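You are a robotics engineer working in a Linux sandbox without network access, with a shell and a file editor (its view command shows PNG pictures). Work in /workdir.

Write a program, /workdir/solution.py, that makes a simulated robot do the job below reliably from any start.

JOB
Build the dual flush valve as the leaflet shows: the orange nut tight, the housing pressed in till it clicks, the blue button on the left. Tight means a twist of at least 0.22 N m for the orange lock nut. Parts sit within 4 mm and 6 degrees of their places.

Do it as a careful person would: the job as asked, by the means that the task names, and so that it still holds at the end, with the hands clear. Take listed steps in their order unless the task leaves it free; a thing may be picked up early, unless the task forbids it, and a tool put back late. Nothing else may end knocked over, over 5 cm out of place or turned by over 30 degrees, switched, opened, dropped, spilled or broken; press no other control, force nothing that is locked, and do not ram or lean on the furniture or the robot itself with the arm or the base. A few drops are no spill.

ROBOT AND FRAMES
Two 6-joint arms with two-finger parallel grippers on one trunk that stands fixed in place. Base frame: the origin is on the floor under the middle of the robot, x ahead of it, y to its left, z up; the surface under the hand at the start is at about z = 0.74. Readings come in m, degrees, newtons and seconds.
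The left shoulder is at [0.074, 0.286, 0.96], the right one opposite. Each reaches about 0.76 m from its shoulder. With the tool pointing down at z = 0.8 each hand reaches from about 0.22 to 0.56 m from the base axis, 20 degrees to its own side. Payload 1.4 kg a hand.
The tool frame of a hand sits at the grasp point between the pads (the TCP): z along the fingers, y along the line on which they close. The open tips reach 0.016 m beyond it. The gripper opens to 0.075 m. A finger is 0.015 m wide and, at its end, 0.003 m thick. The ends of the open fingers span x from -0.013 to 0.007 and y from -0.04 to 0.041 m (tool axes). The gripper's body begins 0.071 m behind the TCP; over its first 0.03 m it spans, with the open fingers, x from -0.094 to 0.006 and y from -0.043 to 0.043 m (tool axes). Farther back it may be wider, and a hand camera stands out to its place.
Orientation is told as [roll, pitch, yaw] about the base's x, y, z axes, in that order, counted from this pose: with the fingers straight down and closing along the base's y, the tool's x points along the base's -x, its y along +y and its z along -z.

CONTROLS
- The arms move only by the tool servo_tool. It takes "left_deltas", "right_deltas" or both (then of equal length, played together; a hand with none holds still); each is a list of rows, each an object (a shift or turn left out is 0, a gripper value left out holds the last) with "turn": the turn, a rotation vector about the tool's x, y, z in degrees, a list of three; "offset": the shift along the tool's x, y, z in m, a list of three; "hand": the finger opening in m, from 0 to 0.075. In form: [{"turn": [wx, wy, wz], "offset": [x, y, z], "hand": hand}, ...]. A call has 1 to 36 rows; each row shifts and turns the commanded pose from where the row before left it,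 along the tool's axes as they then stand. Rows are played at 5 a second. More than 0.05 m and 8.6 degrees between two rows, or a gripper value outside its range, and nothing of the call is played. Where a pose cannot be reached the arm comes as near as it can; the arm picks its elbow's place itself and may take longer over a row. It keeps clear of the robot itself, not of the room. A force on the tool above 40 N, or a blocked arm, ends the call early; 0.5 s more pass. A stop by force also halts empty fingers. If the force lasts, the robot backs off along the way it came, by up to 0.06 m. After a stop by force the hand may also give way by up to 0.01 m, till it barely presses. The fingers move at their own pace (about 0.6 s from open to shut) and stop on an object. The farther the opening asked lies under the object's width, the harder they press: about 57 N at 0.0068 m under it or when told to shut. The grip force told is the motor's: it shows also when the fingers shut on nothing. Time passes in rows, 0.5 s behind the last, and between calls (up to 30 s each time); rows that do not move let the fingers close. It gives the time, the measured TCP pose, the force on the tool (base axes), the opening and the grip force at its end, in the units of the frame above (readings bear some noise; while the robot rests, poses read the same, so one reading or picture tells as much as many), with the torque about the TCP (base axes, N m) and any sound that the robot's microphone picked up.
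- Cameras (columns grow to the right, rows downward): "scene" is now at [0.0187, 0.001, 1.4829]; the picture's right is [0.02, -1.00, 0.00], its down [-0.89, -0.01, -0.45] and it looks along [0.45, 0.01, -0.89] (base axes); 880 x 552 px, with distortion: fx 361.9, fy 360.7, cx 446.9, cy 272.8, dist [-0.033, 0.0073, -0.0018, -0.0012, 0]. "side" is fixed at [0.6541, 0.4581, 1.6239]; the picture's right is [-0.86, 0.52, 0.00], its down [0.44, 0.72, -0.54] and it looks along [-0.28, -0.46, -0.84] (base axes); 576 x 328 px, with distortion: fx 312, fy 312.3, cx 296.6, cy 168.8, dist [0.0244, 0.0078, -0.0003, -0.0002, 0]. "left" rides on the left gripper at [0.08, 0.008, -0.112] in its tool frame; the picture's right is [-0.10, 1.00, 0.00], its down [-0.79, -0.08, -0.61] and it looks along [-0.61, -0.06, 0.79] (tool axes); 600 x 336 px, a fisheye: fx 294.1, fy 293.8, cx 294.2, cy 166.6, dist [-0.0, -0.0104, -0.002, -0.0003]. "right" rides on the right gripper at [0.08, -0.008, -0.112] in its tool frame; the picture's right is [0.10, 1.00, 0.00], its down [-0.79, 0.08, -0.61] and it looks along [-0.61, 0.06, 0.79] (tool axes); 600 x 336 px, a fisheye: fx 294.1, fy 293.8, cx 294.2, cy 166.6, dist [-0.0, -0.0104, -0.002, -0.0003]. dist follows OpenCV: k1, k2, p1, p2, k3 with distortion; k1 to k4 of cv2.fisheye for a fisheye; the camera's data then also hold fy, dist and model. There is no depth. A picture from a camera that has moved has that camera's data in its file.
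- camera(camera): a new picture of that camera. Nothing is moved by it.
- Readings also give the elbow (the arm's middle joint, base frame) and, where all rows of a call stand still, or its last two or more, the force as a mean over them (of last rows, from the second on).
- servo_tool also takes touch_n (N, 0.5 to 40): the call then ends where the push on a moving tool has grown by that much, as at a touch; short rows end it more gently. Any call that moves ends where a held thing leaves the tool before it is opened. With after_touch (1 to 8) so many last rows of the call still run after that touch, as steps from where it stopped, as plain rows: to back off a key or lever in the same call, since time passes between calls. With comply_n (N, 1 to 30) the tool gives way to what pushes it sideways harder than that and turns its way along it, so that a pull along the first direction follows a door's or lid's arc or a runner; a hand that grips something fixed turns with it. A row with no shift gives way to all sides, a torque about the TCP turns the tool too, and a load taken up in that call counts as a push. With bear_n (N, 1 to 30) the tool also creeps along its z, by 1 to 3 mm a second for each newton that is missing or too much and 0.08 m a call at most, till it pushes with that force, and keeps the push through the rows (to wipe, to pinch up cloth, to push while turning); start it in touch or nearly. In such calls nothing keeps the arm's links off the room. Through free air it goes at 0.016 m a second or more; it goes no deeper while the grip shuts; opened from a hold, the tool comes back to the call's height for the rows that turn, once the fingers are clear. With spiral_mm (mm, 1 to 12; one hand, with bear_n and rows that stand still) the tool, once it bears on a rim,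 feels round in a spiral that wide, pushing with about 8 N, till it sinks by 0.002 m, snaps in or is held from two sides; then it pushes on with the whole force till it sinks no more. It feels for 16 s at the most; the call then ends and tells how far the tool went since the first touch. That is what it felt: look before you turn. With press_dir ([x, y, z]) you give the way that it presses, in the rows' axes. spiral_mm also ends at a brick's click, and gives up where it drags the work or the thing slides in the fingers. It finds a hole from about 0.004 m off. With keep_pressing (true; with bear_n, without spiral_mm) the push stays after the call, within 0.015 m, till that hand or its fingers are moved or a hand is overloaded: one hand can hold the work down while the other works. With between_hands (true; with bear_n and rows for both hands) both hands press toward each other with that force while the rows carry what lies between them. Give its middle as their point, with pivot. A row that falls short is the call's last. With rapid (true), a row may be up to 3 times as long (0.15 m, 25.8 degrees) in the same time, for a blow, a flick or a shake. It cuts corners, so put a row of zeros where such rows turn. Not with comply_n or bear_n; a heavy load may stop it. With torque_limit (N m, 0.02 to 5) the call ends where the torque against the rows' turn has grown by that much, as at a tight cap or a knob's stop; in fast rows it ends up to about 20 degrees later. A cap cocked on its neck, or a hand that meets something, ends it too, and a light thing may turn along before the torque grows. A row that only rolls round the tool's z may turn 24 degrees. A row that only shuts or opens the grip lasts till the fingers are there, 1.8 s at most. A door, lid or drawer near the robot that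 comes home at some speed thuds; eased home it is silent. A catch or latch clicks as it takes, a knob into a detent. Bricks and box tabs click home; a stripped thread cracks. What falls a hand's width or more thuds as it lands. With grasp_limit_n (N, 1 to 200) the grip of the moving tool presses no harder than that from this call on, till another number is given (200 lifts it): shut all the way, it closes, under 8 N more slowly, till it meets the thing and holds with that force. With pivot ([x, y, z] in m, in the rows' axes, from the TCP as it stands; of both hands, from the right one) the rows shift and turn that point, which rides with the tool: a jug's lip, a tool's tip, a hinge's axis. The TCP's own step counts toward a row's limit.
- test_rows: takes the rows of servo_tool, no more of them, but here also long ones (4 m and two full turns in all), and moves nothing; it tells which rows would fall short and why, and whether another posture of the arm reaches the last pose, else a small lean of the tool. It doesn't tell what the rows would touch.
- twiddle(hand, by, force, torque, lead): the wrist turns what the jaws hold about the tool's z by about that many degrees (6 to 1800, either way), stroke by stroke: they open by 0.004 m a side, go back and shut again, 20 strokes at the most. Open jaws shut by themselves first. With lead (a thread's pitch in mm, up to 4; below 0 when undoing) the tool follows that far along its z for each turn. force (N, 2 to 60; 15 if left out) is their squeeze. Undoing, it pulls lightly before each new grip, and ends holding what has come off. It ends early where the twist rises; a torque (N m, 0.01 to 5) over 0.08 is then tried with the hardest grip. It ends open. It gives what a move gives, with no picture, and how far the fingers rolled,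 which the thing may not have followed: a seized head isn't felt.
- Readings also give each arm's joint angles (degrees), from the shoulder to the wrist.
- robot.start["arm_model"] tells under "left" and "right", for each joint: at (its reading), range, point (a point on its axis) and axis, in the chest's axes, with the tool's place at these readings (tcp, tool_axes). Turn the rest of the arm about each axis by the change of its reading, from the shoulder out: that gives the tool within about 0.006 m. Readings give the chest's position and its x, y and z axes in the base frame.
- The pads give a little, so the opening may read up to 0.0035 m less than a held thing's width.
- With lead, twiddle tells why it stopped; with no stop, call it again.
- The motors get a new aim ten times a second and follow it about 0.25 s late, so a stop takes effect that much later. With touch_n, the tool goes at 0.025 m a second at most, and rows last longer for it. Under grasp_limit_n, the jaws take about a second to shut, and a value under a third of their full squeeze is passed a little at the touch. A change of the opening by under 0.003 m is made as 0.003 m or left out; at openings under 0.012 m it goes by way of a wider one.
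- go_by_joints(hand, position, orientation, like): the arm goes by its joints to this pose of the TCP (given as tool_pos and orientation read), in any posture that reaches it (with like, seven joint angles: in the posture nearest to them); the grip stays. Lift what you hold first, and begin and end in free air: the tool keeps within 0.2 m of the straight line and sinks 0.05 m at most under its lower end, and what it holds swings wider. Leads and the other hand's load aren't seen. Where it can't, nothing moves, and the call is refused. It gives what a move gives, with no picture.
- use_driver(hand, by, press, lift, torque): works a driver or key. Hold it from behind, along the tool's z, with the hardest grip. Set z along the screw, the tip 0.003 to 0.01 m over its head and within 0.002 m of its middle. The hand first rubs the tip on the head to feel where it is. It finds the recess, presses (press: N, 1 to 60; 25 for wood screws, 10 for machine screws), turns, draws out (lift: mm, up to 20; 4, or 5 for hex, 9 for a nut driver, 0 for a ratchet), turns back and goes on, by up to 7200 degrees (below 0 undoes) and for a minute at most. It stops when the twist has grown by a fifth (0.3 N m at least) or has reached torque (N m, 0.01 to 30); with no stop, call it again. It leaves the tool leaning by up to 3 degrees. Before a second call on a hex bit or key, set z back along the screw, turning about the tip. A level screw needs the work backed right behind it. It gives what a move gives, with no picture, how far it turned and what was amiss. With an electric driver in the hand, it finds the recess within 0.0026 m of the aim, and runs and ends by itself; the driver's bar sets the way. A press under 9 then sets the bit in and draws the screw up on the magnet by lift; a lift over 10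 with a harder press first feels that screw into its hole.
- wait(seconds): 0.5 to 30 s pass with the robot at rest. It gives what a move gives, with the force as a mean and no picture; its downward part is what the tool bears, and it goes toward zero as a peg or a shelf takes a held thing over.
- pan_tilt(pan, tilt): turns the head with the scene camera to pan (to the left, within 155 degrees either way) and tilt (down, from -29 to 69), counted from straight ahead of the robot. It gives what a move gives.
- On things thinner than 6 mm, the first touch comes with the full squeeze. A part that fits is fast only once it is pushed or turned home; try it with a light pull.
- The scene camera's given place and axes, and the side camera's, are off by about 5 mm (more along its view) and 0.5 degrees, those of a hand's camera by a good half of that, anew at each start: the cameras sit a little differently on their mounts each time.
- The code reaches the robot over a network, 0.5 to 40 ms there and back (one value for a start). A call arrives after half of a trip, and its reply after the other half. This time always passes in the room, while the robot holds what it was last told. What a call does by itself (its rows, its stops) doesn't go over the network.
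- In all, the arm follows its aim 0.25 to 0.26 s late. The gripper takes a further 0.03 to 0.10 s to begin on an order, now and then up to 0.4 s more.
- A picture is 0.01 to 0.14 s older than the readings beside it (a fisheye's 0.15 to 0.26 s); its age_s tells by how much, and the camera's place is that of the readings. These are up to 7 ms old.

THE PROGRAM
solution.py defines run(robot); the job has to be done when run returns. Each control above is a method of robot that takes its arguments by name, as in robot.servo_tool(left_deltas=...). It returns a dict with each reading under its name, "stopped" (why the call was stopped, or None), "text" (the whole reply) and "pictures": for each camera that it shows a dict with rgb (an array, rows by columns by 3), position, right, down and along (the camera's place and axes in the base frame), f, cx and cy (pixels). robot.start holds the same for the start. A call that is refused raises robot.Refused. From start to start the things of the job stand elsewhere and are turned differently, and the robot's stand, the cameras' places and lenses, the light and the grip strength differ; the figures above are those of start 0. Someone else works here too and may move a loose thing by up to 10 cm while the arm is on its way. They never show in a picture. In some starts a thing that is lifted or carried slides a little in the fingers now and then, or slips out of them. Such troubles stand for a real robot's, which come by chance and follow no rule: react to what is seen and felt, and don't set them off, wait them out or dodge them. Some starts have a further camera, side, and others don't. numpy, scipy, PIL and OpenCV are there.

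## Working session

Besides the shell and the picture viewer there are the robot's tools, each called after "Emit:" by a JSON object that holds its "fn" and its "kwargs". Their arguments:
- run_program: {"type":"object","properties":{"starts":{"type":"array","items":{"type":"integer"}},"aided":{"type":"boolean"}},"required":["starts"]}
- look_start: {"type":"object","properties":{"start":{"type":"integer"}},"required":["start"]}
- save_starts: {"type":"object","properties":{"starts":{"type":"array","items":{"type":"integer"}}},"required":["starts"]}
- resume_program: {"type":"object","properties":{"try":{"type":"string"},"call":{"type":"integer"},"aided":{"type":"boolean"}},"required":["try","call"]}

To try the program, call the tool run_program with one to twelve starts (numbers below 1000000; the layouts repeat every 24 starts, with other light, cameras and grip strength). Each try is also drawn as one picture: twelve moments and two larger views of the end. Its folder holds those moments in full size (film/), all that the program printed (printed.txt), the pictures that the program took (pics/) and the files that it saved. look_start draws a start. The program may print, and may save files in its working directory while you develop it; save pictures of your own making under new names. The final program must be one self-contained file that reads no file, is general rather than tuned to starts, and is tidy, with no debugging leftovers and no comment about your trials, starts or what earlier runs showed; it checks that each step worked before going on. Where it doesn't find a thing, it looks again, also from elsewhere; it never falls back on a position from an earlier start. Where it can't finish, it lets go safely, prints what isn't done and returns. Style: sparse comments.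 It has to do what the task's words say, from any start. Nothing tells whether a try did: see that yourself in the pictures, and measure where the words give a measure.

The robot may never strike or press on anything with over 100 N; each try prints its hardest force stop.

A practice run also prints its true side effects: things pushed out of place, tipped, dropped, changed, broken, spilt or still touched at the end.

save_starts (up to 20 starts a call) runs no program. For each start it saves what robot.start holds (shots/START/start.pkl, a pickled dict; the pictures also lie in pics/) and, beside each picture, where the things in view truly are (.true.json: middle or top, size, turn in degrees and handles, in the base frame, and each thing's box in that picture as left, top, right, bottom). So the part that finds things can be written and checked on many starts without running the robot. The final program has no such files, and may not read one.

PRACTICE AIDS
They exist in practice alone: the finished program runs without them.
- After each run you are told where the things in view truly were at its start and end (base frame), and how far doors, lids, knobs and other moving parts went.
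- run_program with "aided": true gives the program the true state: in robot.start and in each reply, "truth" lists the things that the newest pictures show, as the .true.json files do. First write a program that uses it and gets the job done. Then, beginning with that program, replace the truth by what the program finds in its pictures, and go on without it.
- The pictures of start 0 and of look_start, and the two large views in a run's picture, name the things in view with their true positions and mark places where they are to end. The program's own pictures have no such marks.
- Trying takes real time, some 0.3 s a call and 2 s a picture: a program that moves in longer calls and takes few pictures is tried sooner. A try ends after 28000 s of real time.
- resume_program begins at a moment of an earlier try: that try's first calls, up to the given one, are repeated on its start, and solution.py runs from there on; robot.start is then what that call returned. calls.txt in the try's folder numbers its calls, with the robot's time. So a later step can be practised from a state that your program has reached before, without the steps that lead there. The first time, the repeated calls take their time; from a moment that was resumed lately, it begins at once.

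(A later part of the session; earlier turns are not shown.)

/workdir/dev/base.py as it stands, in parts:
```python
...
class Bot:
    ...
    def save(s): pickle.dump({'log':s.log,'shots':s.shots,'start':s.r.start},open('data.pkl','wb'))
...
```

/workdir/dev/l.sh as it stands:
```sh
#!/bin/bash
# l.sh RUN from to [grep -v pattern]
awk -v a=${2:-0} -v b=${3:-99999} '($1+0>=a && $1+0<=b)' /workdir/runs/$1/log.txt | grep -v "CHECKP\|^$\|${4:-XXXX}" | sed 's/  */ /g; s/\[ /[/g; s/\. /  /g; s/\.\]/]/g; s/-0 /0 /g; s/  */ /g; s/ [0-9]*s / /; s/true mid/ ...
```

```bash
cd /workdir; W=140 dev/l.sh 021_start5 760 900 "REPLY None stops\| fit "| head -130
```

```text
 760 settle 6 0.9 [0 0.4 0.4 -0.6 -0.5 -0.4]
 762 button housing 251/0.40/0.35 [0.4 0.7 156.2 -0.3 0.7 -179.7] T [0 0 169] tilt 1 yaw -89.0 err [0.3 0.8 -0.8]
 762 bridge 217/0.42/0.41 [0.5 0.7 140.9 1.2 0 -179.1] T [0 -1 146] tilt 0 yaw 92.0 err [0.6 1.7 0.4]
 764 settle 2 0.5 [0.3 0.1 0.8 -0.5 -0.6 -0.3]
 766 button housing 253/0.42/0.38 [0.7 0.9 157.2 -0.4 0.7 -179.3] T [0 1 170] tilt 1 yaw -88.0 err [0.6 0 -0.8]
 766 bridge 220/0.42/0.41 [0.5 0.5 140.9 1.3 0 -179 ] T [0 -1 146] tilt 0 yaw 92.0 err [0.7 1.5 0.4]
 772 settle 6 1.6 [0.6 -0.6 1.7 -0.9 -0.8 -0.8]
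 774 button housing 250/0.43/0.36 [1.6 2.8 159.7 -1 0.4 -179.9] T [1 1 171] tilt 1 yaw -89.0 err [0.4 1.9 0.7]
 774 bridge 249/0.46/0.45 [0.5 0.5 140.9 1.4 0.1 -179.1] T [0 -1 146] tilt 0 yaw 92.0 err [0.6 1.5 0.4]
 780 settle 6 3.9 [0.9 1.5 -0.5 -0.2 -0.2 1.7]
 782 button housing 250/0.40/0.34 [1.5 1.7 156.1 0 0.4 -177.4] T [1 1 168] tilt 1 yaw -86.0 err [0.5 0.8 0.1]
 782 bridge 209/0.47/0.46 [0.7 0.5 140.9 1.4 0.1 -179.2] T [0 -1 146] tilt 0 yaw 92.0 err [0.8 1.5 0.4]
 788 settle 6 2.1 [0.7 -0.2 -1.5 -0.7 -0.4 -0.8]
 790 button housing 250/0.41/0.36 [1.8 1.8 155.4 -0.4 0.7 -179.7] T [1 1 168] tilt 1 yaw -89.0 err [0.7 1 -0.6]
 790 bridge 203/0.45/0.45 [0.8 0.2 140.9 1.4 0 -179.1] T [0 -1 146] tilt 0 yaw 92.0 err [0.9 1.2 0.4]
 796 settle 6 1.3 [-0.1 0.6 -2 -0.7 0 0.7]
 796 aligned [0.6 0.4 3 -0.7 0 0.7]
 796 PLUNGE button housing 0.1520
 798 plunged [1.9 0 151.8 0.3 0.7 -178.3] F [-2.1 0.8 4.7]
 798 DRIVE button housing 0.1440 
 799 g [0.9 -1.2 4 -0.2 -0.4 0.2] [1.4 -1.1 152.3 -0.4 0.2 -179.3] F [9.1 -1 2.6] push 0
 800 g [0.9 -0.2 2.4 0.1 -0.4 -0.1] [1.5 0 151.2 -0.4 -0.1 -179.5] F [-3.4 0.9 3.7] push 3
 801 g [0.8 -0.2 3.1 0.1 -0.3 0 ] [1.3 -0.1 150.8 -0.3 -0.1 -179.5] F [0.2 0.5 9.1] push 6
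 804 wide button housing 0.38
 804 wide bridge 0.47
 804 button housing 228/0.43/0.38 [1.4 2 151.9 -0.2 -0.3 -179.3] T [1 2 164] tilt 0 yaw -88.0 err [0.3 0 -0.1]
 804 bridge 183/0.46/0.46 [1.6 0.5 140.9 1.4 0 -179.5] T [1 0 146] tilt 0 yaw 91.0 err [0.7 0.5 0.4]
 805 g [-3.5 0.9 -2.8 0.1 0.6 -0.3] [-1.6 1.4 157.2 0.6 -0.1 -179.8] F [-7.6 2.2 -3.3]
 805 ALIGN button housing 0.1520
 807 wide button housing 0.34
 807 wide bridge 0.45
 807 button housing 250/0.40/0.34 [-2.4 2.6 157.1 0.6 -0.1 -179.9] T [-3 2 169] tilt 1 yaw -89.0 err [0.7 0.5 0.1]
 807 bridge 210/0.46/0.45 [0.9 0.3 140.9 1.4 -0.1 -179.4] T [0 0 146] tilt 0 yaw 91.0 err [1 0.3 0.4]
 813 settle 6 1.2 [-0.3 0.3 -0.6 -1.1 0.6 -1.2]
 815 button housing 250/0.41/0.36 [0.2 0.7 156.1 0.6 1 179.2] T [-1 0 169] tilt 2 yaw -90.0 err [1.3 1 -0.9]
 815 bridge 220/0.44/0.44 [1.1 0.6 140.9 1.3 0.1 -179.6] T [0 0 146] tilt 0 yaw 91.0 err [1.2 0.6 0.4]
 821 settle 6 1.2 [-0.3 0.2 -0.9 -1.8 0.7 -1.2]
 823 button housing 250/0.39/0.34 [1.2 2 156.5 0.7 1.9 179.1] T [1 1 168] tilt 2 yaw -90.0 err [0.4 1.4 0.5]
 823 bridge 232/0.44/0.44 [1.2 0.5 140.9 1.2 0.1 -179.5] T [0 0 146] tilt 0 yaw 91.0 err [1.3 0.5 0.4]
 829 settle 6 2.8 [1 0.4 -1.4 0.2 0.1 0.3]
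 831 button housing 251/0.41/0.37 [2.6 2.7 155 0.6 -0.2 -178.8] T [2 3 167] tilt 1 yaw -88.0 err [0.8 -0.3 0 ]
 831 bridge 206/0.43/0.43 [1 -0.2 140.9 1.2 0 -179.3] T [0 0 146] tilt 0 yaw 91.0 err [1.1 -0.2 0.4]
 833 settle 2 1.0 [0 -0.2 -1.6 0.8 0.4 1 ]
 835 button housing 252/0.43/0.38 [1 0 154.7 0.9 -0.7 -178.3] T [1 0 167] tilt 1 yaw -87.0 err [0.2 -0.1 -0.3]
 835 bridge 204/0.44/0.44 [0.9 0.1 140.9 1.2 0 -179.3] T [0 0 146] tilt 0 yaw 91.0 err [1 0.1 0.4]
 835 aligned [-0.1 0 2.7 0.6 0.9 0.9]
 835 PLUNGE button housing 0.1520
 837 plunged [1.9 -1.1 149 1.5 -0.9 -178.3] F [-5.2 2.5 0.5]
 837 DRIVE button housing 0.1440 
 838 g [1.8 0.3 4.3 -0.1 -0.4 -0.1] [2 0.3 149.8 -0.3 0.1 -179.9] F [9.5 -4.2 2.5] push 0
 839 g [1 0.4 2.9 0 -0.3 -0.1] [1.4 0.4 149.2 -0.3 0 -179.9] F [8.8 -2.3 5.3] push 3
 840 g [0.8 0.5 3.1 0 -0.3 0 ] [1.1 0.5 148.8 -0.3 0 -179.9] F [5.6 -1.5 6.7] push 6
 843 wide button housing 0.39
 843 wide bridge 0.47
 843 button housing 226/0.44/0.37 [0.2 0.3 149.9 -0.3 0.2 180 ] T [0 0 163] tilt 1 yaw -89.0 err [0.1 0.3 -1.1]
 843 bridge 169/0.47/0.47 [0 0.5 140.9 0.8 -0.1 -179.4] T [-1 -1 146] tilt 1 yaw 91.0 err [1.1 1.5 0.4]
 843 PRESS button housing 
 843 DRIVE button housing 0.1300 
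 844 g [1.1 -1.1 3.1 -0.1 -0.4 -0.2] [1.2 -0.9 149.5 -0.4 0.1 -180 ] F [-4.7 2 0.4] push 0
 845 g [1.1 -0.9 3.1 0 -0.4 0 ] [1.2 -0.8 149.1 -0.4 0.1 -179.9] F [0.6 -0.3 7.6] push 3
 846 g [1.3 0 3.1 0.1 -0.3 0.1] [1.3 0.1 148.6 -0.3 0 -179.8] F [-0.8 0.6 10.1] push 6
 847 g [1.4 -0.4 3.1 0 -0.3 0.2] [1.4 -0.3 148.2 -0.3 0 -179.7] F [0.9 0.6 13.4] push 9
 848 g [2.3 0 3 0.1 -0.5 0.3] [2.3 0.1 147.8 -0.5 0 -179.6] F [2 -1 16.7] push 12
 849 g [2.6 0.1 3 0.2 -0.5 0.2] [2.6 0.1 147.3 -0.5 -0.1 -179.7] F [-1.6 0 18 ] push 15
 850 g [2.9 0.6 1.9 0.2 -0.7 -0.1] [2.9 0.6 145.7 -0.7 -0.2 179.9] F [3 -0.7 22.5] push 18
 851 g [4.1 0.2 4.3 0.1 -1 0 ] [4.1 0.1 146.6 -1 -0.1 180 ] F [-1.6 0.6 20.8] push 18
 854 wide button housing 0.36
 854 wide bridge 0.47
 854 button housing 225/0.42/0.38 [4.3 -0.4 149.9 -1.2 -0.5 179.7] T [3 0 163] tilt 1 yaw -89.0 err [1 -0.5 -1.1]
 854 bridge 177/0.47/0.47 [3.5 -0.3 140.8 0.9 -0.1 179.9] T [3 -1 147] tilt 0 yaw 91.0 err [0.6 0.7 -0.7]
 854 DRIVE button housing 0.1300 
 855 g [2.6 -1.2 3.5 -0.2 -0.7 -0.1] [3.7 -1.4 149.9 -0.7 0.2 179.9] F [3 -1.4 4.2] push 0
 856 g [0.8 -0.3 2.5 0 -0.2 0 ] [1.9 -0.5 148.9 -0.2 0 179.9] F [0.8 -1.7 7 ] push 3
 857 g [2.6 0 3.3 -0.1 -0.4 0.1] [3.2 -0.1 148.8 -0.4 0.1 -179.9] F [2.8 -1.9 11.2] push 6
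 858 g [2.4 0.2 3.1 0 -0.4 0 ] [3 0.1 148.4 -0.4 0 -180 ] F [1.7 -0.2 12.9] push 9
 859 g [1 1.2 3.8 0.1 -0.4 0.1] [1.4 1.1 148.7 -0.4 -0.1 -179.9] F [3.5 -2 12 ] push 12
 860 g [2.3 1.1 2.5 0.2 -0.5 0.1] [2.9 1 147.7 -0.5 -0.2 -180 ] F [1.8 -1 19 ] push 15
 861 g [2.3 0.4 2.3 0.3 -0.6 0 ] [2.4 0.4 146.5 -0.6 -0.3 180 ] F [2.4 -1.7 22.1] push 18
 862 g [2.5 1.7 1.9 0.4 -0.5 0.1] [2.5 1.6 144.9 -0.5 -0.4 -179.9] F [-0.9 0.6 22.8] push 21
 863 g [4.7 1.1 3.7 0.2 -1.2 0 ] [4.7 1.1 145.1 -1.2 -0.1 -180 ] F [2.9 -0.7 24.7] push 21
 864 g [4.7 1.3 1.4 0.4 -1.1 0 ] [4.7 1.2 143 -1.1 -0.4 -180 ] F [0.2 -0.6 26.2] push 24
 865 g [5.7 1.4 1.1 0.6 -1.1 0.1] [5.8 1.3 140.6 -1.1 -0.6 -179.9] F [-0.4 -0.8 25.8] push 24
 866 g [7.2 2 7.3 0.7 -2.2 0.1] [7.3 1.8 144.4 -2.2 -0.6 -179.9] F [1.6 -0.9 22.5] push 24
 867 g [12.6 2.5 -1.6 1.2 -2.5 0.2] [12.6 2.3 139.3 -2.5 -1.1 -179.8] F [-1.3 0.3 25.2] push 27
 868 g [14.5 2.8 7.6 0.9 -3.9 0.3] [14.6 2.5 143.4 -3.9 -0.9 -179.7] F [2.8 -0.9 25.8] push 27
 869 g [16.4 3.5 -1.9 1.4 -3.3 0.2] [16.5 3.2 138 -3.3 -1.4 -179.8] F [-3.9 0.3 28 ] push 30
 870 g [15.7 4 4.4 1.3 -4.2 0 ] [15.8 3.7 138.9 -4.2 -1.3 -180 ] F [2.4 -1.4 27.2] push 30
 873 wide button housing 0.38
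 873 wide bridge 0.31
 873 button housing 204/0.44/0.32 [18 1.2 148.8 -4.9 -5.3 180 ] T [16 2 162] tilt 7 yaw -89.0 err [1 -1.9 -1.3]
 873 bridge 194/0.32/0.31 [13.1 2.2 141.1 7.1 -0.4 -175.1] T [15 2 146] tilt 7 yaw 91.0 err [-1.2 0.2 0.5]
 873 TROUBLE it does not go home
 873 RECOVER button housing 
 873 RELEASE button housing
 873 LET_GO button housing 0.0430
 874 fingers left 52.0 -> 52.4 0.0
 875 g [-2.8 1.3 -3.6 0.1 0.6 0 ] F [-9.1 1.7 -3.9]
 877 wide button housing 0.36
 877 button housing 322/0.35/0.34 [8.5 1.3 150.4 3.8 0.4 179.1] T [13 1 162] tilt 5 yaw -89.0 err [-3.7 0.4 0.3]
 877 INSTALL button housing 
 877 FETCH button housing
 877 PICK button housing left [[0.47 0.13 0.93] az 0 t 16] 0.0600
 880 wide button housing 0.44
 880 button housing 158/0.41/0.41 [7.3 1.1 150.1 12 1.2 179.5] T [13 1 162] tilt 5 yaw -89.0 err [-3.2 0.3 -0.2]
 881 g [-0.5 -0.9 3.7 -0.3 -0.3 0.2] F [-1.8 -0.4 3 ]
 882 wide button housing 0.43
 882 button housing 171/0.42/0.42 [5.7 1.4 150.2 14.6 0.1 -179.9] T [13 1 162] tilt 5 yaw -89.0 err [-4.2 0.4 -0.2]
 883 g [-0.1 0.4 1.1 0 -0.2 -0.1] F [-9.9 3.1 -2.2]
 884 wide button housing 0.39
 884 button housing 172/0.38/0.38 [5.6 1.3 150 15 -0.8 -178.9] T [13 1 162] tilt 5 yaw -89.0 err [-4.2 0.1 -0.5]
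 890 settle 6 1.1 [-0.6 0.1 -1.1 -1.6 0.3 0.5]
 891 fingers left 0.0 -> 59.6 43.5
 892 g [-0.9 0.4 0.4 0.1 0.3 0 ] [4.5 2.3 155.3 15.3 -0.9 -178.8] F [-12.6 3.1 -4 ]
 893 wide button housing 0.32
 893 button housing 161/0.37/0.32 [-5.2 3.5 167.9 15.7 0.4 178.9] T [12 2 167] tilt 5 yaw -89.0 err [-13.9 1.6 12.4]
 893 INSERT button housing
 893 PRESENT button housing
 893 TROUBLE it cannot be set in as it is held
 893 RECOVER button housing 
 893 SET_ASIDE button housing
 896 wide button housing 0.34
 896 button housing 160/0.33/0.28 [-129.5 -78.7 36.7 -3.4 -0.3 179.4] T [-113 -82 39] tilt 10 yaw -89.0 err [-17.2 3.2 9.7]
 897 g [-2.8 3.1 6.2 0.6 0.4 -0.4] [-132.5 -75.8 11.2 0.3 -0.6 178.5] F [-6.5 5.7 8 ]
```

```bash
cd /workdir; grep -n "PRESS button" runs/021_start*/log.txt runs/020*/log.txt | cut -c1-100; for r in 021_start11; do n=$(grep "PRESS button" runs/$r/log.txt | head -1 | awk '{print $1}'); W=140 dev/l.sh $r $((n-12)) $((n+22)) "REPLY None stops\| fit \|wide"; done
```

```text
runs/021_start0/log.txt:1280: 968 1821s PRESS button housing 
runs/021_start0/log.txt:1353:1015 1906s PRESS button housing 
runs/021_start11/log.txt:1278: 878 1662s PRESS button housing 
runs/021_start18/log.txt:1170: 881 1578s PRESS button housing 
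runs/021_start5/log.txt:1104: 843 1507s PRESS button housing 
runs/021_start5/log.txt:1615:1306 2164s PRESS button housing 
runs/021_start5/log.txt:1743:1423 2338s PRESS button housing 
runs/021_start5/log.txt:1913:1579 2634s PRESS button housing 
 867 button housing 236/0.39/0.38 [1 3.8 164.2 0.6 -0.3 -179.9] T [0 3 177] tilt 4 yaw 91.0 err [1.1 0.8 -0.8]
 867 bridge 331/0.41/0.40 [0.4 0.7 141 0.1 0.4 179.5] T [0 1 146] tilt 0 yaw 90.0 err [0.4 -0.2 0.5]
 868 g [0 0 -1.2 0 0.2 0.3] [0.9 0.4 156.8 0.2 0 179.8] F [6.7 -4.1 1.5]
 868 settle 0 0.3 [0 0 -0.2 0 0.2 0.3]
 870 button housing 229/0.38/0.36 [0.6 0.5 156.7 1 -0.1 179.8] T [0 0 169] tilt 4 yaw 90.0 err [0.8 0.5 -0.3]
 870 bridge 288/0.42/0.42 [0.6 0.7 141 0.2 0.6 180 ] T [0 1 146] tilt 0 yaw 90.0 err [0.6 -0.3 0.5]
 870 aligned [0 -0.3 4.7 0.1 1 -0.1]
 870 PLUNGE button housing 0.1520
 871 plunged [-0.6 0.7 149.6 1.8 -0.7 179.6] F [-1.8 2.2 3.2]
 871 DRIVE button housing 0.1440 
 872 g [0.6 -1.7 4.5 -0.5 -0.3 -0.2] [0.8 -1.5 150.7 -0.3 0.5 179.8] F [6.9 -4.2 4 ] push 0
 873 g [-0.1 -2.3 1.7 -0.5 -0.1 0.1] [0.1 -2 148.8 -0.1 0.5 -179.9] F [-4.1 4 5.6] push 3
 874 g [0 -2.3 3.4 -0.5 -0.1 -0.1] [0.1 -2.2 148.7 -0.1 0.5 179.9] F [1 -0.3 9.6] push 3
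 875 g [-0.2 -2.2 2.9 -0.4 -0.1 -0.2] [-0.1 -2 148.1 -0.1 0.4 179.8] F [-2.5 1.3 10.6] push 6
 878 button housing 211/0.45/0.44 [1.9 -2.4 149.8 -2 0.5 179.1] T [-1 -2 163] tilt 5 yaw 90.0 err [2.5 -0.3 -1.2]
 878 bridge 246/0.38/0.38 [2.1 -2.3 141.1 -5.9 0.3 -179.1] T [1 -2 147] tilt 7 yaw 92.0 err [0.5 -0.2 -0.4]
 878 PRESS button housing 
 878 DRIVE button housing 0.1300 
 879 g [-1 -1.5 2.7 -0.7 -0.2 -0.4] [-0.7 -2.2 149.1 -0.2 0.7 179.9] F [-7.8 4.6 -0.1] push 0
 880 g [-0.8 -0.9 2.9 -0.2 0.3 -0.1] [-0.6 -1.3 148.5 0.3 0.2 -179.9] F [-3.3 1.4 4 ] push 3
 881 g [-1.5 -1.2 2.6 -0.2 0.4 0.1] [-1.4 -1.5 147.5 0.4 0.2 -179.8] F [0.5 -0.8 10.1] push 6
 882 g [-4 -3 2.1 -0.7 1.1 -0.2] [-4 -3 146.2 1.1 0.7 179.8] F [1.5 -2.6 15.5] push 9
 883 g [-4.7 -4.2 3.5 -1.1 1.4 -0.4] [-4.7 -4.2 146.1 1.4 1.1 179.6] F [0.6 -2 14.8] push 9
 884 g [-6.5 -4.1 2.7 -1.2 1.5 -0.4] [-6.5 -4.2 145.3 1.5 1.2 179.6] F [0.2 -1.7 18 ] push 12
 885 g [-8.2 -4.5 2.5 -1.4 2 -0.5] [-8.2 -4.5 144.3 2 1.4 179.5] F [-4.1 0.1 18.1] push 15
 886 REPLY None heard: snap
 886 g [-7.3 -3.2 -2.6 -1 2.1 -0.4] [-7.3 -3.2 138.2 2.1 1.1 179.6] F [-1.4 0.2 20.4] push 18
 889 button housing 206/0.41/0.39 [-6.4 -5.2 142.8 0.2 1.6 179.1] T [-8 -5 156] tilt 3 yaw 90.0 err [1.6 0.1 -1.2]
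 889 bridge 120/0.22/0.22 [1.3 -4.9 141.1 -5.8 0.4 -179.7] T [-8 -5 147] tilt 3 yaw 90.0 err [8.8 0.1 -0.4]
 889 CENTRE button housing 
 890 g [-0.5 -2.1 0.7 -0.5 0.4 -0.2] [-0.5 -2.1 143.5 0.3 0.5 179.8] F [-7.4 5 -0.8]
 892 settle 2 0.8 [0.8 -0.3 1.1 0.1 0.2 -0.9]
 894 button housing 198/0.40/0.39 [0.2 -1.6 143.8 0.3 0.2 178.9] T [-2 -2 157] tilt 4 yaw 90.0 err [2.3 0.5 -1.2]
 895 g [0.6 -2.2 1.2 -0.5 0.1 -0.1] [0.6 -2.2 144.9 0.1 0.5 179.9] F [6 -4.3 1.5]
 896 settle 1 0.6 [0.4 0.5 1.6 0 -0.2 0 ]
 898 button housing 200/0.41/0.37 [0 0.7 144.5 0.2 -0.3 179.6] T [-2 0 158] tilt 4 yaw 91.0 err [2 0.6 -1.5]
 898 RELEASE button housing
 898 LET_GO button housing 0.0430
 899 fingers left 77.4 -> 74.9 0.2
 900 g [-0.4 1.6 -2.3 0.4 0.3 0.2] F [-8.2 5.3 -3.2]
```

```bash
cd /workdir; for r in 021_start0; do for n in $(grep "PRESS button" runs/$r/log.txt | awk '{print $1}'); do W=140 dev/l.sh $r $((n-9)) $((n+30)) "REPLY None stops\| fit \|wide"; echo ......; done; done | head -120
```

```text
 959 settle 6 1.3 [0.5 0.3 0.1 0.1 -1.6 -0.2]
 961 button housing 254/0.35/0.29 [1.8 0.4 157.5 -1.8 -0.3 179.4] T [0 0 171] tilt 2 yaw 89.0 err [1.4 0.4 -1.6]
 961 bridge 209/0.33/0.31 [0.7 -0.3 141 1.1 -0.5 179.8] T [0 0 146] tilt 0 yaw 90.0 err [0.8 -0.3 0.5]
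 961 aligned [0.9 0.8 5.5 0.3 -1.8 -0.4]
 961 PLUNGE button housing 0.1520
 962 plunged [0.2 -1.4 146.9 -0.7 0.8 179.6] F [-7.3 -5.8 -0.8]
 962 DRIVE button housing 0.1440 
 963 g [1.4 -2.4 3.2 -0.6 -0.7 0 ] [1.4 -2.4 146.6 -0.7 0.6 -180 ] F [-1.3 0.5 4.3] push 0
 964 g [1.4 -2.4 2.8 -0.7 -0.6 0 ] [1.4 -2.4 146 -0.6 0.7 -180 ] F [-0.4 0.9 7.4] push 3
 965 g [1.3 -3.4 2.6 -0.8 -0.4 0 ] [1.3 -3.4 145 -0.4 0.8 180 ] F [0.1 2.3 12 ] push 6
 968 button housing 230/0.38/0.31 [0 -3.2 148.2 -0.1 0.8 -179.8] T [-1 -3 162] tilt 2 yaw 90.0 err [1 0 -1.8]
 968 bridge 186/0.33/0.31 [0.8 -2.6 141 1.2 -0.7 -179.8] T [0 -3 146] tilt 1 yaw 90.0 err [0.9 0.3 0.5]
 968 PRESS button housing 
 968 DRIVE button housing 0.1300 
 969 g [1.4 -2 3.2 -0.5 -0.5 0 ] [1.5 -2.2 148 -0.5 0.5 -180 ] F [6.5 6.4 6.5] push 0
 970 g [-0.9 -3.7 2.4 -0.7 -0.1 0 ] [-0.8 -3.8 146.8 -0.1 0.7 -180 ] F [2.1 1.3 8.4] push 3
 971 g [-1.3 -3.2 2.6 -0.7 0 0 ] [-1.3 -3.2 145.9 0 0.7 -180 ] F [3.7 3.3 13.4] push 6
 972 g [-2.2 -4.9 2.7 -1 0.1 -0.2] [-2.2 -4.9 145.2 0.1 1 179.8] F [2.6 2.7 15.6] push 9
 973 g [-4.4 -8 2.3 -1.8 0.6 -0.1] [-4.4 -8 144 0.6 1.8 179.9] F [-5 -3.7 13.7] push 12
 974 g [-4.8 -12 2.1 -2.8 0.6 -0.3] [-4.8 -12 142.6 0.7 2.8 179.7] F [-3.7 -1.8 17.6] push 15
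 975 g [-5 -14 3.4 -3.5 0.6 -0.2] [-5 -14 142.4 0.6 3.5 179.8] F [2.4 2.7 22.5] push 15
 976 g [-5.4 -15.9 2.3 -3.9 0.6 0 ] [-5.4 -15.9 141.2 0.6 3.9 180 ] F [-0.4 1.5 22.8] push 18
 979 button housing 221/0.38/0.30 [-3.1 -14.5 147.4 -0.1 4.2 -179.9] T [-4 -14 160] tilt 6 yaw 90.0 err [0.9 0.3 -0.6]
 979 bridge 200/0.22/0.21 [-1.7 -3 141 1.1 -0.4 179.6] T [-3 -14 146] tilt 1 yaw 90.0 err [1.4 10.9 0.5]
 979 DRIVE button housing 0.1300 
 980 g [1.6 -1.9 5.9 -0.3 -0.8 0.1] [1.6 -1.9 149.8 -0.8 0.3 -179.9] F [8 6.8 4.1] push 0
 981 g [1.4 -0.8 1.4 -0.3 -0.6 -0.1] [1 -1.7 147.7 -0.6 0.3 179.8] F [-0.3 0.5 7.7] push 3
 982 g [1 -2.7 3 -0.4 -0.5 -0.3] [1 -2.8 147.2 -0.5 0.4 179.7] F [-3.7 -0.5 4.8] push 3
 983 g [0.1 -3.1 3 -0.5 -0.2 -0.2] [0.1 -3.1 146.6 -0.2 0.5 179.8] F [2.9 3 13.4] push 6
 984 g [-2.1 -4.7 2.6 -0.9 0.3 -0.2] [-2.1 -4.7 145.8 0.3 0.9 179.8] F [-1.5 -0.3 12.5] push 9
 985 g [-4.2 -8.8 2.5 -2.2 0.7 -0.2] [-4.2 -8.8 144.8 0.7 2.1 179.8] F [-3.9 -2.5 14.5] push 12
 986 g [-4.7 -11.9 2.6 -3.1 0.8 -0.3] [-4.7 -11.9 143.9 0.8 3.1 179.7] F [-1.4 -0.4 19.6] push 15
 987 g [-5.6 -14.4 3.7 -3.6 0.7 -0.3] [-5.6 -14.4 144.1 0.7 3.6 179.7] F [2.9 3.1 19.1] push 18
 988 g [-6.5 -15.4 2.8 -3.6 0.6 -0.3] [-6.5 -15.4 143.4 0.6 3.5 179.7] F [0.5 0.9 20.3] push 21
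 989 g [-6.8 -17.4 -0.2 -4.9 1.5 -0.3] [-6.8 -17.4 139.8 1.5 4.9 179.7] F [-1.5 -1.5 26.4] push 24
 990 g [-6.8 -18 4.2 -4.3 0.6 -0.3] [-6.8 -18 140.4 0.7 4.2 179.7] F [1.8 2.9 24.8] push 24
 991 g [-7.3 -18.3 -2.5 -5 1.4 -0.2] [-7.3 -18.3 134.5 1.4 5 179.8] F [-1.9 -0.8 27.5] push 27
 992 g [-6.4 -18.7 8.1 -4.1 0.1 -0.2] [-6.4 -18.7 139.1 0.2 4.1 179.8] F [0.5 2.7 27.9] push 27
 993 g [-6.4 -18.8 -2 -5 0.9 -0.2] [-6.4 -18.8 133.6 0.9 5 179.8] F [-4.3 -2.2 30.2] push 30
 994 g [-6.7 -19.5 4.3 -4.6 0.4 -0.2] [-6.7 -19.5 134.4 0.4 4.6 179.8] F [-3 -0.9 28.6] push 30
 997 button housing 208/0.39/0.30 [-2.5 -15.2 148.2 -0.9 7.3 -179.6] T [-4 -14 161] tilt 6 yaw 90.0 err [1.3 0.3 -0.9]
 997 bridge 217/0.22/0.20 [-3.2 -2.9 141.1 1.2 -0.1 178.9] T [-3 -13 147] tilt 2 yaw 90.0 err [-0.1 10 -0.5]
 997 TROUBLE it does not go home
 997 RECOVER button housing 
 997 RELEASE button housing
 997 LET_GO button housing 0.0430
 998 fingers right 52.0 -> 52.4 0.0
......
1006 g [0.3 0.2 1.6 0.2 0.3 0.2] F [0 -0.7 3.1]
1007 button housing 153/0.51/0.47 [0 -1.5 146.6 2.1 6.8 179.8] T [-1 -1 160] tilt 7 yaw 90.0 err [1.4 1 -1.5]
1008 g [0.8 1.7 -0.2 -0.1 0.1 0 ] F [7.4 6.4 2.1]
1009 button housing 153/0.49/0.47 [4.1 1.6 147.1 0.4 6.7 179.6] T [2 3 160] tilt 7 yaw 90.0 err [2.1 0 -1 ]
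1010 settle 1 0.7 [-0.1 -0.3 -0.7 0.3 1 0 ]
1011 fingers right 0.0 -> 59.7 41.5
1012 button housing 132/0.42/0.40 [4.2 2.3 146.8 1.7 5.1 178.7] T [4 3 159] tilt 4 yaw 91.0 err [0.5 0.4 -0.2]
1012 INSERT button housing
1012 PRESENT button housing
1012 OBSERVE button housing 
1015 button housing 201/0.38/0.35 [4.8 2.2 146.3 1.5 5 178.7] T [4 3 159] tilt 4 yaw 91.0 err [1.1 0.3 -0.7]
1015 bridge 234/0.31/0.31 [4 2.4 141.1 0.9 -0.6 -179.4] T [3 2 147] tilt 2 yaw 91.0 err [1.1 0.4 -0.4]
1015 PRESS button housing 
1015 DRIVE button housing 0.1300 
1016 g [0.7 -0.2 1.8 -0.4 -0.2 0 ] [0.7 -0.2 144.6 -0.2 0.4 180 ] F [5.9 8.2 1.4] push 0
1017 g [1.4 -0.3 3.3 0.2 -0.5 0 ] [1.4 -0.3 144.4 -0.5 -0.2 -180 ] F [5.7 6.9 3.6] push 0
1018 g [0.2 0.3 0.5 0 -0.2 0.1] [0.2 0.3 141.4 -0.2 0 -179.9] F [-4.1 -2.4 6.1] push 3
1019 g [0.2 0.4 3.3 0 -0.2 0.1] [0.2 0.4 141.2 -0.2 0 -179.9] F [-2.2 -1.8 8.2] push 3
1020 g [0.3 0.5 2.5 0.1 -0.1 0.1] [0.3 0.5 140.2 -0.1 -0.1 -179.9] F [-0.1 1.2 12.7] push 6
1021 REPLY None heard: snap
1021 g [0.3 -2.2 1.8 -0.6 -0.1 0.2] [0.3 -2.2 138.6 -0.1 0.6 -179.8] F [-1.9 -0.7 14.1] push 9
1024 button housing 188/0.39/0.34 [1.3 -2.2 143.2 -0.9 0.6 -179.5] T [-1 -2 156] tilt 2 yaw 92.0 err [2.1 -0.1 -0.8]
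1024 bridge 188/0.42/0.42 [0.5 -2.6 141.1 0.6 -0.8 -178.3] T [0 -2 147] tilt 2 yaw 91.0 err [0.6 -0.7 -0.4]
1024 CENTRE button housing 
1025 g [-0.4 -0.5 0 -0.3 0 0.5] [-0.4 -0.5 143.2 0 0.3 -179.5] F [-6.9 -5.7 0.3]
1025 settle 0 0.6 [-0.4 -0.5 0 -0.3 0 0.5]
1027 button housing 210/0.36/0.32 [-0.4 -0.7 143.3 -0.2 0.4 -179.3] T [-3 -1 157] tilt 1 yaw 92.0 err [2.6 0.4 -1.7]
1027 RELEASE button housing
1027 LET_GO button housing 0.0430
1028 fingers right 66.4 -> 66.4 0.1
1029 g [-0.5 0 2.6 0.3 0 -0.2] F [-0.7 0.2 -3 ]
1031 button housing 316/0.42/0.42 [0.6 -0.7 143.6 0.5 0 -178.9] T [-1 -1 156] tilt 0 yaw 92.0 err [1.7 0.3 -0.4]
1031 DONE button housing [0.6 -0.7 144 0.5 0 -178.9] off 1.1 T [-1 -1 156] tilt 0 yaw 92.0 err [1.7 0.3 0 ] cpu 157 real 4330
1031 INSTALL blue button 
1031 FETCH blue button
1031 PICK blue button right [[0.5 -0.15 0.81] az 65 t 20] 0.0224
1034 blue button 95/0.65/0.65 [94.3 -125.6 0 0 0 63.9] T [94 -125 24] tilt 0 yaw -117.0 err [0.3 -0.6 0 ]
1035 g [0 0 0.2 0 -0.1 0.1] F [0.2 1 2.2]
1036 blue button 104/0.58/0.58 [94.3 -125.6 0.1 0 0 63.2] T [94 -125 24] tilt 0 yaw -117.0 err [0.3 -0.6 0.1]
1037 g [1.9 0.7 1.6 0.1 -0.2 0.2] F [0 0.1 3.3]
1038 blue button 109/0.50/0.50 [94.3 -125.3 0.2 0 0 63 ] T [94 -125 24] tilt 0 yaw -117.0 err [0.3 -0.3 0.2]
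1039 settle 1 0.6 [0.7 0 -0.1 0.1 -0.1 -0.3]
1040 fingers right 0.0 -> 22.4 15.9
1041 g [0.4 -0.4 -0.8 0 0.1 -0.1] [94.3 -125.7 109.4 0.1 0 62.9] F [1.3 1.6 -3 ]
1042 blue button 88/0.54/0.45 [94 -126.1 107.8 0.9 0.6 63.1] T [94 -125 131] tilt 0 yaw -117.0 err [0.4 -0.8 0.8]
1042 INSERT blue button
1042 PRESENT blue button
1043 OBSERVE blue button 
1044 THREAD blue button 0.1560 0.1490
1044 ALIGN blue button 0.1560
......
```

```bash
cd /workdir; W=140 dev/l.sh 021_start18 872 900 "REPLY None stops\| fit \|wide" | head -36; echo; W=140 dev/l.sh 021_start5 1570 1616 "REPLY None stops\| fit \|wide" | head -70
```

```text
 872 button housing 241/0.33/0.31 [-0.1 -0.9 155.4 -0.8 -1.4 178.5] T [-1 -2 168] tilt 5 yaw -91.0 err [0.7 0.8 -0.6]
 872 bridge 282/0.40/0.40 [-0.2 -0.8 141 0.2 0.2 179.6] T [0 -1 146] tilt 0 yaw 90.0 err [-0.2 0.3 0.5]
 872 aligned [0.1 -0.1 3.4 1.4 -0.8 -1.1]
 872 PLUNGE button housing 0.1520
 874 plunged [-2 -0.1 149.9 0.1 -1.7 178.8] F [-8.5 3.8 0.6]
 874 DRIVE button housing 0.1440 
 875 g [0 -1 4.7 -0.3 -0.3 -0.2] [-0.1 -1.2 151.2 -0.3 0.3 179.6] F [7.5 -5.9 3.8] push 0
 876 g [0.3 0.3 1 -0.3 -0.1 0.2] [0.2 0 148.6 -0.1 0.3 180 ] F [-0.5 -0.4 5.5] push 3
 877 g [0.1 -0.1 3.3 -0.3 0 0.1] [0.1 -0.2 148.5 0 0.3 -179.9] F [-2.2 1.2 5.6] push 3
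 878 g [-1.3 -1.1 2.6 -0.6 0.3 0 ] [-1.3 -1.2 147.6 0.3 0.6 179.9] F [2.3 -2.4 11.3] push 6
 881 button housing 226/0.34/0.33 [-2.7 -3.5 149.7 0 0.7 179.4] T [-4 -5 162] tilt 3 yaw -90.0 err [1.3 1.7 -0.3]
 881 bridge 264/0.36/0.35 [-0.9 -3.3 141 -5 -1.4 -177.9] T [-2 -4 147] tilt 8 yaw 92.0 err [0.7 0.6 -0.5]
 881 PRESS button housing 
 881 DRIVE button housing 0.1300 
 882 g [-0.8 -1.3 2.6 -0.5 -0.2 -0.6] [-1.3 -2.3 148.8 -0.2 0.5 180 ] F [-8.6 3.9 -0.9] push 0
 883 g [-0.2 -2.9 2.8 -0.6 -0.2 -0.2] [-0.5 -3.5 148.1 -0.2 0.6 -179.8] F [-8.2 3.3 2.3] push 3
 884 g [-1.1 -1.9 2.4 -0.5 0.1 -0.2] [-1.2 -2.1 147 0.1 0.5 180 ] F [-1.3 0.3 9.1] push 6
 885 g [-6.7 -2.3 2.2 -0.6 1.3 -0.1] [-6.7 -2.3 145.6 1.3 0.6 179.9] F [-0.8 -1 13.4] push 9
 886 g [-9.2 -1.2 2.9 -0.4 1.9 -0.3] [-9.2 -1.2 145 1.9 0.4 179.7] F [-3.5 0 13.4] push 9
 887 g [-11.6 -0.9 2.6 -0.5 2.5 -0.3] [-11.6 -0.9 144.1 2.5 0.4 179.7] F [-2 -1.4 16.6] push 12
 888 g [-14.8 -1.2 2.3 -0.7 3.3 -0.5] [-14.8 -1.1 142.9 3.3 0.6 179.5] F [0 -0.8 20.7] push 15
 889 g [-17.3 -1.2 2.2 -1.1 4 -0.4] [-17.3 -1.1 141.6 4 1 179.6] F [-3.3 0.9 22.9] push 18
 890 g [-21.9 -3.1 1.9 -1 4.8 -0.7] [-21.9 -3 140 4.8 1 179.3] F [-0.3 1.3 23.5] push 18
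 891 g [-21.4 -0.4 3.3 -1.1 4.6 -0.3] [-21.4 -0.3 139.7 4.6 1 179.7] F [0.1 0 25 ] push 18
 894 button housing 238/0.35/0.33 [-16.3 -1.4 147.3 3 1.7 179.4] T [-17 -2 160] tilt 0 yaw -89.0 err [1.3 1 -0.7]
 894 MISSING bridge
 894 DRIVE button housing 0.1300 
 895 g [-0.5 -1.9 5.7 -0.6 -0.1 -0.3] [-0.5 -1.8 149.5 -0.1 0.6 179.7] F [-4.8 3.9 0.6] push 0
 896 g [-0.1 -2.2 2.3 -0.7 -0.1 -0.1] [-0.6 -3.1 148.3 -0.1 0.7 -179.6] F [-4.2 3.7 5.1] push 3
 897 g [-1.3 -2.5 2.7 -0.6 0.1 -0.1] [-1.5 -2.8 147.4 0.1 0.6 -179.9] F [-0.5 0 10.4] push 6
 898 g [-6.6 -2.4 2 -0.5 1.3 0 ] [-6.6 -2.4 145.9 1.3 0.5 180 ] F [-0.8 1.2 13 ] push 9
 899 g [-9.5 0.2 3 -0.6 2.2 -0.1] [-9.5 0.3 145.4 2.2 0.6 179.9] F [-3.5 0.7 12.9] push 9
 900 g [-12.6 -2.6 2.5 -0.7 2.7 -0.5] [-12.6 -2.5 144.4 2.7 0.7 179.5] F [-1.1 1.1 18.8] push 12

1571 button housing 285/0.35/0.35 [10.2 -1.4 158.1 -2.9 0.5 1.1] T [10 0 170] tilt 6 yaw -87.0 err [-0.4 -1.3 0 ]
1571 bridge 321/0.35/0.35 [9.8 -0.8 141.3 2.1 -1.2 -179.3] T [10 -1 146] tilt 5 yaw 92.0 err [0 0.1 0.8]
1571 aligned [0.1 -0.4 6.1 -0.5 -3 0.5]
1571 PLUNGE button housing 0.1520
1573 plunged [9.3 -1.3 150.6 -1.9 0.2 1.1] F [-6.3 3.7 2.7]
1573 DRIVE button housing 0.1440 
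1574 g [1.7 0.2 3.3 0 -0.8 0 ] [5.7 -0.2 150.4 -0.8 0 0.3] F [-7.9 3.9 -0.4] push 0
1575 g [1.3 0.2 3.2 -0.1 -0.5 -0.1] [5 -0.2 150.1 -0.5 0.1 0.1] F [-7.3 2.7 2 ] push 3
1576 g [0.9 0 2.6 0 -0.3 0 ] [4.2 -0.3 149.1 -0.3 0 0.2] F [3.3 -1.3 12.1] push 6
1579 button housing 244/0.35/0.34 [6.3 -1 150.3 -1.1 0.3 0.6] T [5 0 163] tilt 4 yaw -88.0 err [1.1 -1 -0.7]
1579 bridge 268/0.36/0.36 [5.2 -0.2 141.5 1.5 -1.2 -179.2] T [5 0 147] tilt 1 yaw 90.0 err [0.4 -0.3 0 ]
1579 PRESS button housing 
1579 DRIVE button housing 0.1300 
1580 g [2.6 0.3 3.2 -0.1 -0.7 -0.3] [4.5 0.1 149.9 -0.7 0.1 0 ] F [-1.8 -0.7 3 ] push 0
1581 g [1.2 -0.5 3.1 0 -0.4 -0.3] [2.9 -0.6 149.5 -0.4 0 -0.1] F [-0.5 1.2 5.5] push 3
1582 g [3.1 -1.1 3.2 -0.1 -0.7 -0.2] [4.4 -1.3 149.2 -0.7 0.1 0 ] F [0.3 0.4 9.8] push 6
1583 g [3.5 -1.4 3.1 -0.2 -0.7 -0.2] [4.7 -1.6 148.8 -0.7 0.2 -0.1] F [-2.4 0.5 12.7] push 9
1584 g [3.6 -1.1 2.8 -0.1 -0.6 -0.2] [4.5 -1.2 148.1 -0.6 0.1 0 ] F [2.4 -0.5 17.2] push 12
1585 g [0.9 -0.4 4.2 -0.2 -0.6 -0.2] [1.3 -0.5 148.8 -0.6 0.2 -0.2] F [4.4 -1.8 16.4] push 15
1586 g [3.3 -1.4 2.4 -0.2 -0.7 -0.1] [4.2 -1.6 147.7 -0.7 0.2 0 ] F [-3.2 2 18.7] push 18
1589 button housing 244/0.36/0.34 [6 -1.6 150.8 -0.6 0.7 0.1] T [5 -1 163] tilt 4 yaw -88.0 err [0.9 -0.4 -0.2]
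1589 bridge 269/0.39/0.39 [5.5 -0.4 141.5 1.2 -1.3 -179.6] T [6 -1 147] tilt 1 yaw 90.0 err [-0.4 0.5 0 ]
1589 DRIVE button housing 0.1300 
1590 g [2.9 -0.2 3.4 0 -0.6 0.2] [5.3 -0.6 150.7 -0.6 0 0.4] F [1.3 0.8 1.3] push 0
1591 g [1.9 -0.8 2.8 -0.1 -0.4 0 ] [4.2 -1.1 149.9 -0.4 0.1 0.2] F [6.3 -2.4 8 ] push 3
1592 g [3.1 -1.3 3 -0.3 -0.8 0.1] [4.8 -1.6 149.5 -0.7 0.3 0.2] F [0 1.8 9.1] push 6
1593 g [2.9 -1.4 3.1 -0.2 -0.6 0 ] [4.3 -1.6 149.1 -0.6 0.2 0.1] F [4.5 -1.6 13.6] push 9
1594 g [2.7 -1.4 3 -0.3 -0.8 0 ] [3.8 -1.6 148.6 -0.7 0.3 0.1] F [-0.9 1.5 14.3] push 12
1595 g [2.9 -0.9 3.1 -0.2 -0.7 0.2] [3.7 -1 148.2 -0.6 0.2 0.2] F [-0.6 1.2 18.7] push 15
1596 g [1.9 -0.3 2.1 0 -0.3 -0.1] [2.4 -0.4 146.7 -0.3 0 -0.1] F [1 0.2 21.3] push 18
1597 g [4.5 -1.7 2.9 -0.3 -0.9 -0.1] [4.5 -1.8 146.1 -0.9 0.3 -0.1] F [1.7 0.7 23.5] push 18
1598 g [5.9 -0.8 2.9 0 -1.2 0 ] [5.9 -1 145.6 -1.2 0 0 ] F [1.2 -0.6 24.2] push 21
1599 REPLY None heard: snap
1599 g [7.9 -3.1 -6.1 -0.3 -1.1 0.2] [7.8 -3.3 136 -1.1 0.3 0.2] F [-0.1 0.7 23.5] push 24
1602 button housing 198/0.33/0.32 [12.8 -4.9 142.6 1.1 1 0.5] T [11 -4 156] tilt 4 yaw -87.0 err [2 -0.7 -1.4]
1602 bridge 205/0.36/0.36 [11.8 -3.6 141.2 1.8 -0.1 -178 ] T [11 -4 146] tilt 4 yaw 93.0 err [1 0.4 0.7]
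1602 CENTRE button housing 
1603 g [0.8 -0.5 1.7 -0.2 0 0.1] [0.8 -0.5 144.3 0 0.2 0.1] F [7.4 -4 1.7]
1603 settle 0 0.9 [0.8 -0.5 1.7 -0.2 0 0.1]
1605 button housing 251/0.31/0.27 [-1.7 -0.5 145.1 5.9 0.2 0.7] T [-1 0 157] tilt 3 yaw -87.0 err [0.6 -0.5 0 ]
1606 g [-1.6 1.4 0.3 -0.1 0.4 0.1] [0 1 145.4 0.4 0.1 0.4] F [7.9 -3.2 1.4]
1607 settle 1 0.2 [0.1 -0.2 0.3 -0.1 0 -0.3]
1609 button housing 252/0.31/0.29 [0.7 -0.4 145.6 0.9 -0.3 0.1] T [0 0 158] tilt 3 yaw -88.0 err [0.9 -0.4 -0.4]
1610 g [0.5 0.1 0 0.1 -0.1 -0.1] [2.9 -0.6 145.6 -0.1 -0.1 0.3] F [7.9 -3.2 0.5]
1610 settle 0 0.5 [0.5 0.1 0 0.1 -0.1 -0.1]
1612 button housing 253/0.33/0.30 [0.6 -0.9 146.1 2.8 -0.2 0.6] T [2 0 157] tilt 4 yaw -88.0 err [-0.9 -0.9 1.1]
1612 RELEASE button housing
1612 LET_GO button housing 0.0430
1613 fingers left 77.6 -> 75.0 0.0
1614 g [-1.1 0.3 -2.5 0.2 0.1 0.2] F [0.7 0.8 -3.6]
1616 button housing 346/0.36/0.36 [1.6 0.3 143.8 0.5 0.2 0.4] T [1 0 156] tilt 0 yaw -88.0 err [0.7 0.4 -0.2]
1616 DONE button housing [1.6 0.3 144 0.5 0.2 0.4] off 1.8 T [1 0 156] tilt 0 yaw -88.0 err [0.7 0.4 0 ] cpu 259 real 6379
1616 INSTALL blue button 
1616 FETCH blue button
1616 PICK blue button left [[0.49 0 0.81] az -19 t 20] 0.0224
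```

```bash
cd /workdir; W=140 dev/l.sh 021_start18 901 960 "REPLY None stops\| fit \|wide" | head -50;  grep -n "DONE\|TROUBLE" runs/021_start18/log.txt | cut -c1-170 | tail -12
```

```text
 901 g [-14.3 -1.3 2.2 -1 3.3 -0.4] [-14.3 -1.2 143 3.3 0.9 179.6] F [-1.5 0.9 21.8] push 15
 902 g [-16.2 -2.2 3.2 -1.2 3.8 -0.4] [-16.2 -2.1 142.7 3.8 1.1 179.6] F [-1.1 0.1 21.8] push 15
 903 g [-20 -0.9 1.2 -1.1 4.6 -0.4] [-20 -0.8 140.5 4.6 1 179.6] F [1.2 -0.1 25 ] push 18
 904 g [-21.7 -3 3.2 -1.1 4.6 -0.7] [-21.7 -2.9 140.1 4.6 1.1 179.3] F [-0.6 2.4 24.5] push 18
 905 g [-21.8 -0.5 1.8 -1.1 5.1 -0.3] [-21.8 -0.4 138.4 5.1 1 179.7] F [-1.7 0.6 26.2] push 21
 906 g [-23.1 -2.4 4.1 -1.2 4.9 -0.5] [-23.1 -2.3 139 4.9 1.1 179.5] F [2.2 0.1 28.3] push 21
 907 g [-24.6 -1.9 -1.1 -0.9 5.6 -0.6] [-24.6 -1.8 134.5 5.6 0.8 179.4] F [0.1 1.9 28 ] push 24
 908 g [-23.2 -1.3 8.7 -1.2 4.1 -0.5] [-23.2 -1.2 139.6 4.1 1.2 179.5] F [2.1 -0.1 27.1] push 24
 909 g [-24.3 -1.7 -2 -0.8 5.8 -0.5] [-24.3 -1.6 134.1 5.8 0.7 179.5] F [-3.6 3 27.6] push 27
 910 g [-24.1 -0.6 6.8 -1.1 4.8 -0.4] [-24.1 -0.5 137.4 4.8 1 179.6] F [3 -1.1 28.7] push 27
 911 g [-25.3 -1.2 -0.7 -0.9 5.9 -0.4] [-25.3 -1 133.3 5.9 0.8 179.6] F [-1.5 2.4 32.8] push 30
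 912 g [-25.7 0.4 4.2 -1 5.2 -0.3] [-25.7 0.5 134 5.2 0.9 179.7] F [-0.5 1.3 30 ] push 30
 915 button housing 239/0.32/0.31 [-17.5 -0.1 147 3.6 1.5 179.7] T [-18 -1 160] tilt 0 yaw -89.0 err [1.2 1.2 -1.1]
 915 MISSING bridge
 915 CENTRE button housing 
 916 g [-1.7 0.1 2.5 -0.1 0.1 -0.2] [-2.4 -1.2 149.4 0.1 0.1 -179.5] F [-8.1 4.6 -0.9]
 917 settle 1 0.7 [0.1 -0.7 2.3 -0.2 -0.2 -0.3]
 919 button housing 227/0.37/0.35 [-0.7 -1.7 149.6 -0.6 0.6 -179.5] T [-2 -2 163] tilt 4 yaw -88.0 err [1.1 0.4 -1.4]
 919 RELEASE button housing
 919 LET_GO button housing 0.0430
 920 fingers left 77.0 -> 75.0 0.0
 921 g [-0.3 0.4 -0.5 0 0 0 ] F [-10.2 4.7 -3.7]
 923 button housing 314/0.37/0.37 [0 -0.7 144.3 -0.1 0.3 -179.7] T [0 -1 157] tilt 0 yaw -89.0 err [0 0.4 -0.7]
 923 DONE button housing [0 -0.7 144 -0.1 0.3 -179.7] off 0.7 T [0 -1 157] tilt 0 yaw -89.0 err [0 0.4 -1 ] cpu 129 real 3871
 923 INSTALL blue button 
 923 FETCH blue button
 923 PICK blue button right [[0.52 -0.01 0.8 ] az 48 t 60] 0.0224
 926 MISSING blue button
 926 LOSE blue button
 926 TROUBLE it is not where it was
 926 RECOVER blue button 
 927 g [0.1 0.1 -3.5 -0.1 0.1 0.1] F [0.2 -0.1 -3.8]
 927 INSTALL blue button 
 927 SURVEY
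1110: 840 1507s DONE bridge [   0.9   -0.   141.     0.4   -0.3 -179.2] off 1.0 true mid [  0.  -1. 146.] tilt 0 yaw 91.0 err [0.9 0.9 0.5] cpu 118 real 3369
1223: 923 1650s DONE button housing [   0.    -0.7  144.    -0.1    0.3 -179.7] off 0.7 true mid [  0.  -1. 157.] tilt 0 yaw -89.0 err [ 0.   0.4 -1. ] cpu 129 real 3871
1232: 926 1661s TROUBLE it is not where it was
1277: 972 1788s TROUBLE it is not where it was
1322:1017 1913s TROUBLE it is not where it was
1367:1063 2035s TROUBLE it is not where it was
1412:1109 2161s TROUBLE it is not where it was
1457:1154 2286s TROUBLE it is not where it was
1502:1200 2410s TROUBLE it is not where it was
1547:1245 2530s TROUBLE it is not where it was
1592:1290 2655s TROUBLE it is not where it was
1595:1291 2658s TROUBLE the blue button could not be finished
```

```bash
cd /workdir; python -c "
from PIL import Image
ims=[Image.open('runs/021_start5/o0843.jpg'),Image.open('runs/021_start18/o0881.jpg')]
w=max(i.width for i in ims); h=sum(i.height for i in ims)
m=Image.new('RGB',(w,h)); y=0
for i in ims: m.paste(i,(0,y)); y+=i.height
m.save('view/a.png'); print(m.size)"
```

```text
(1440, 1200)
```

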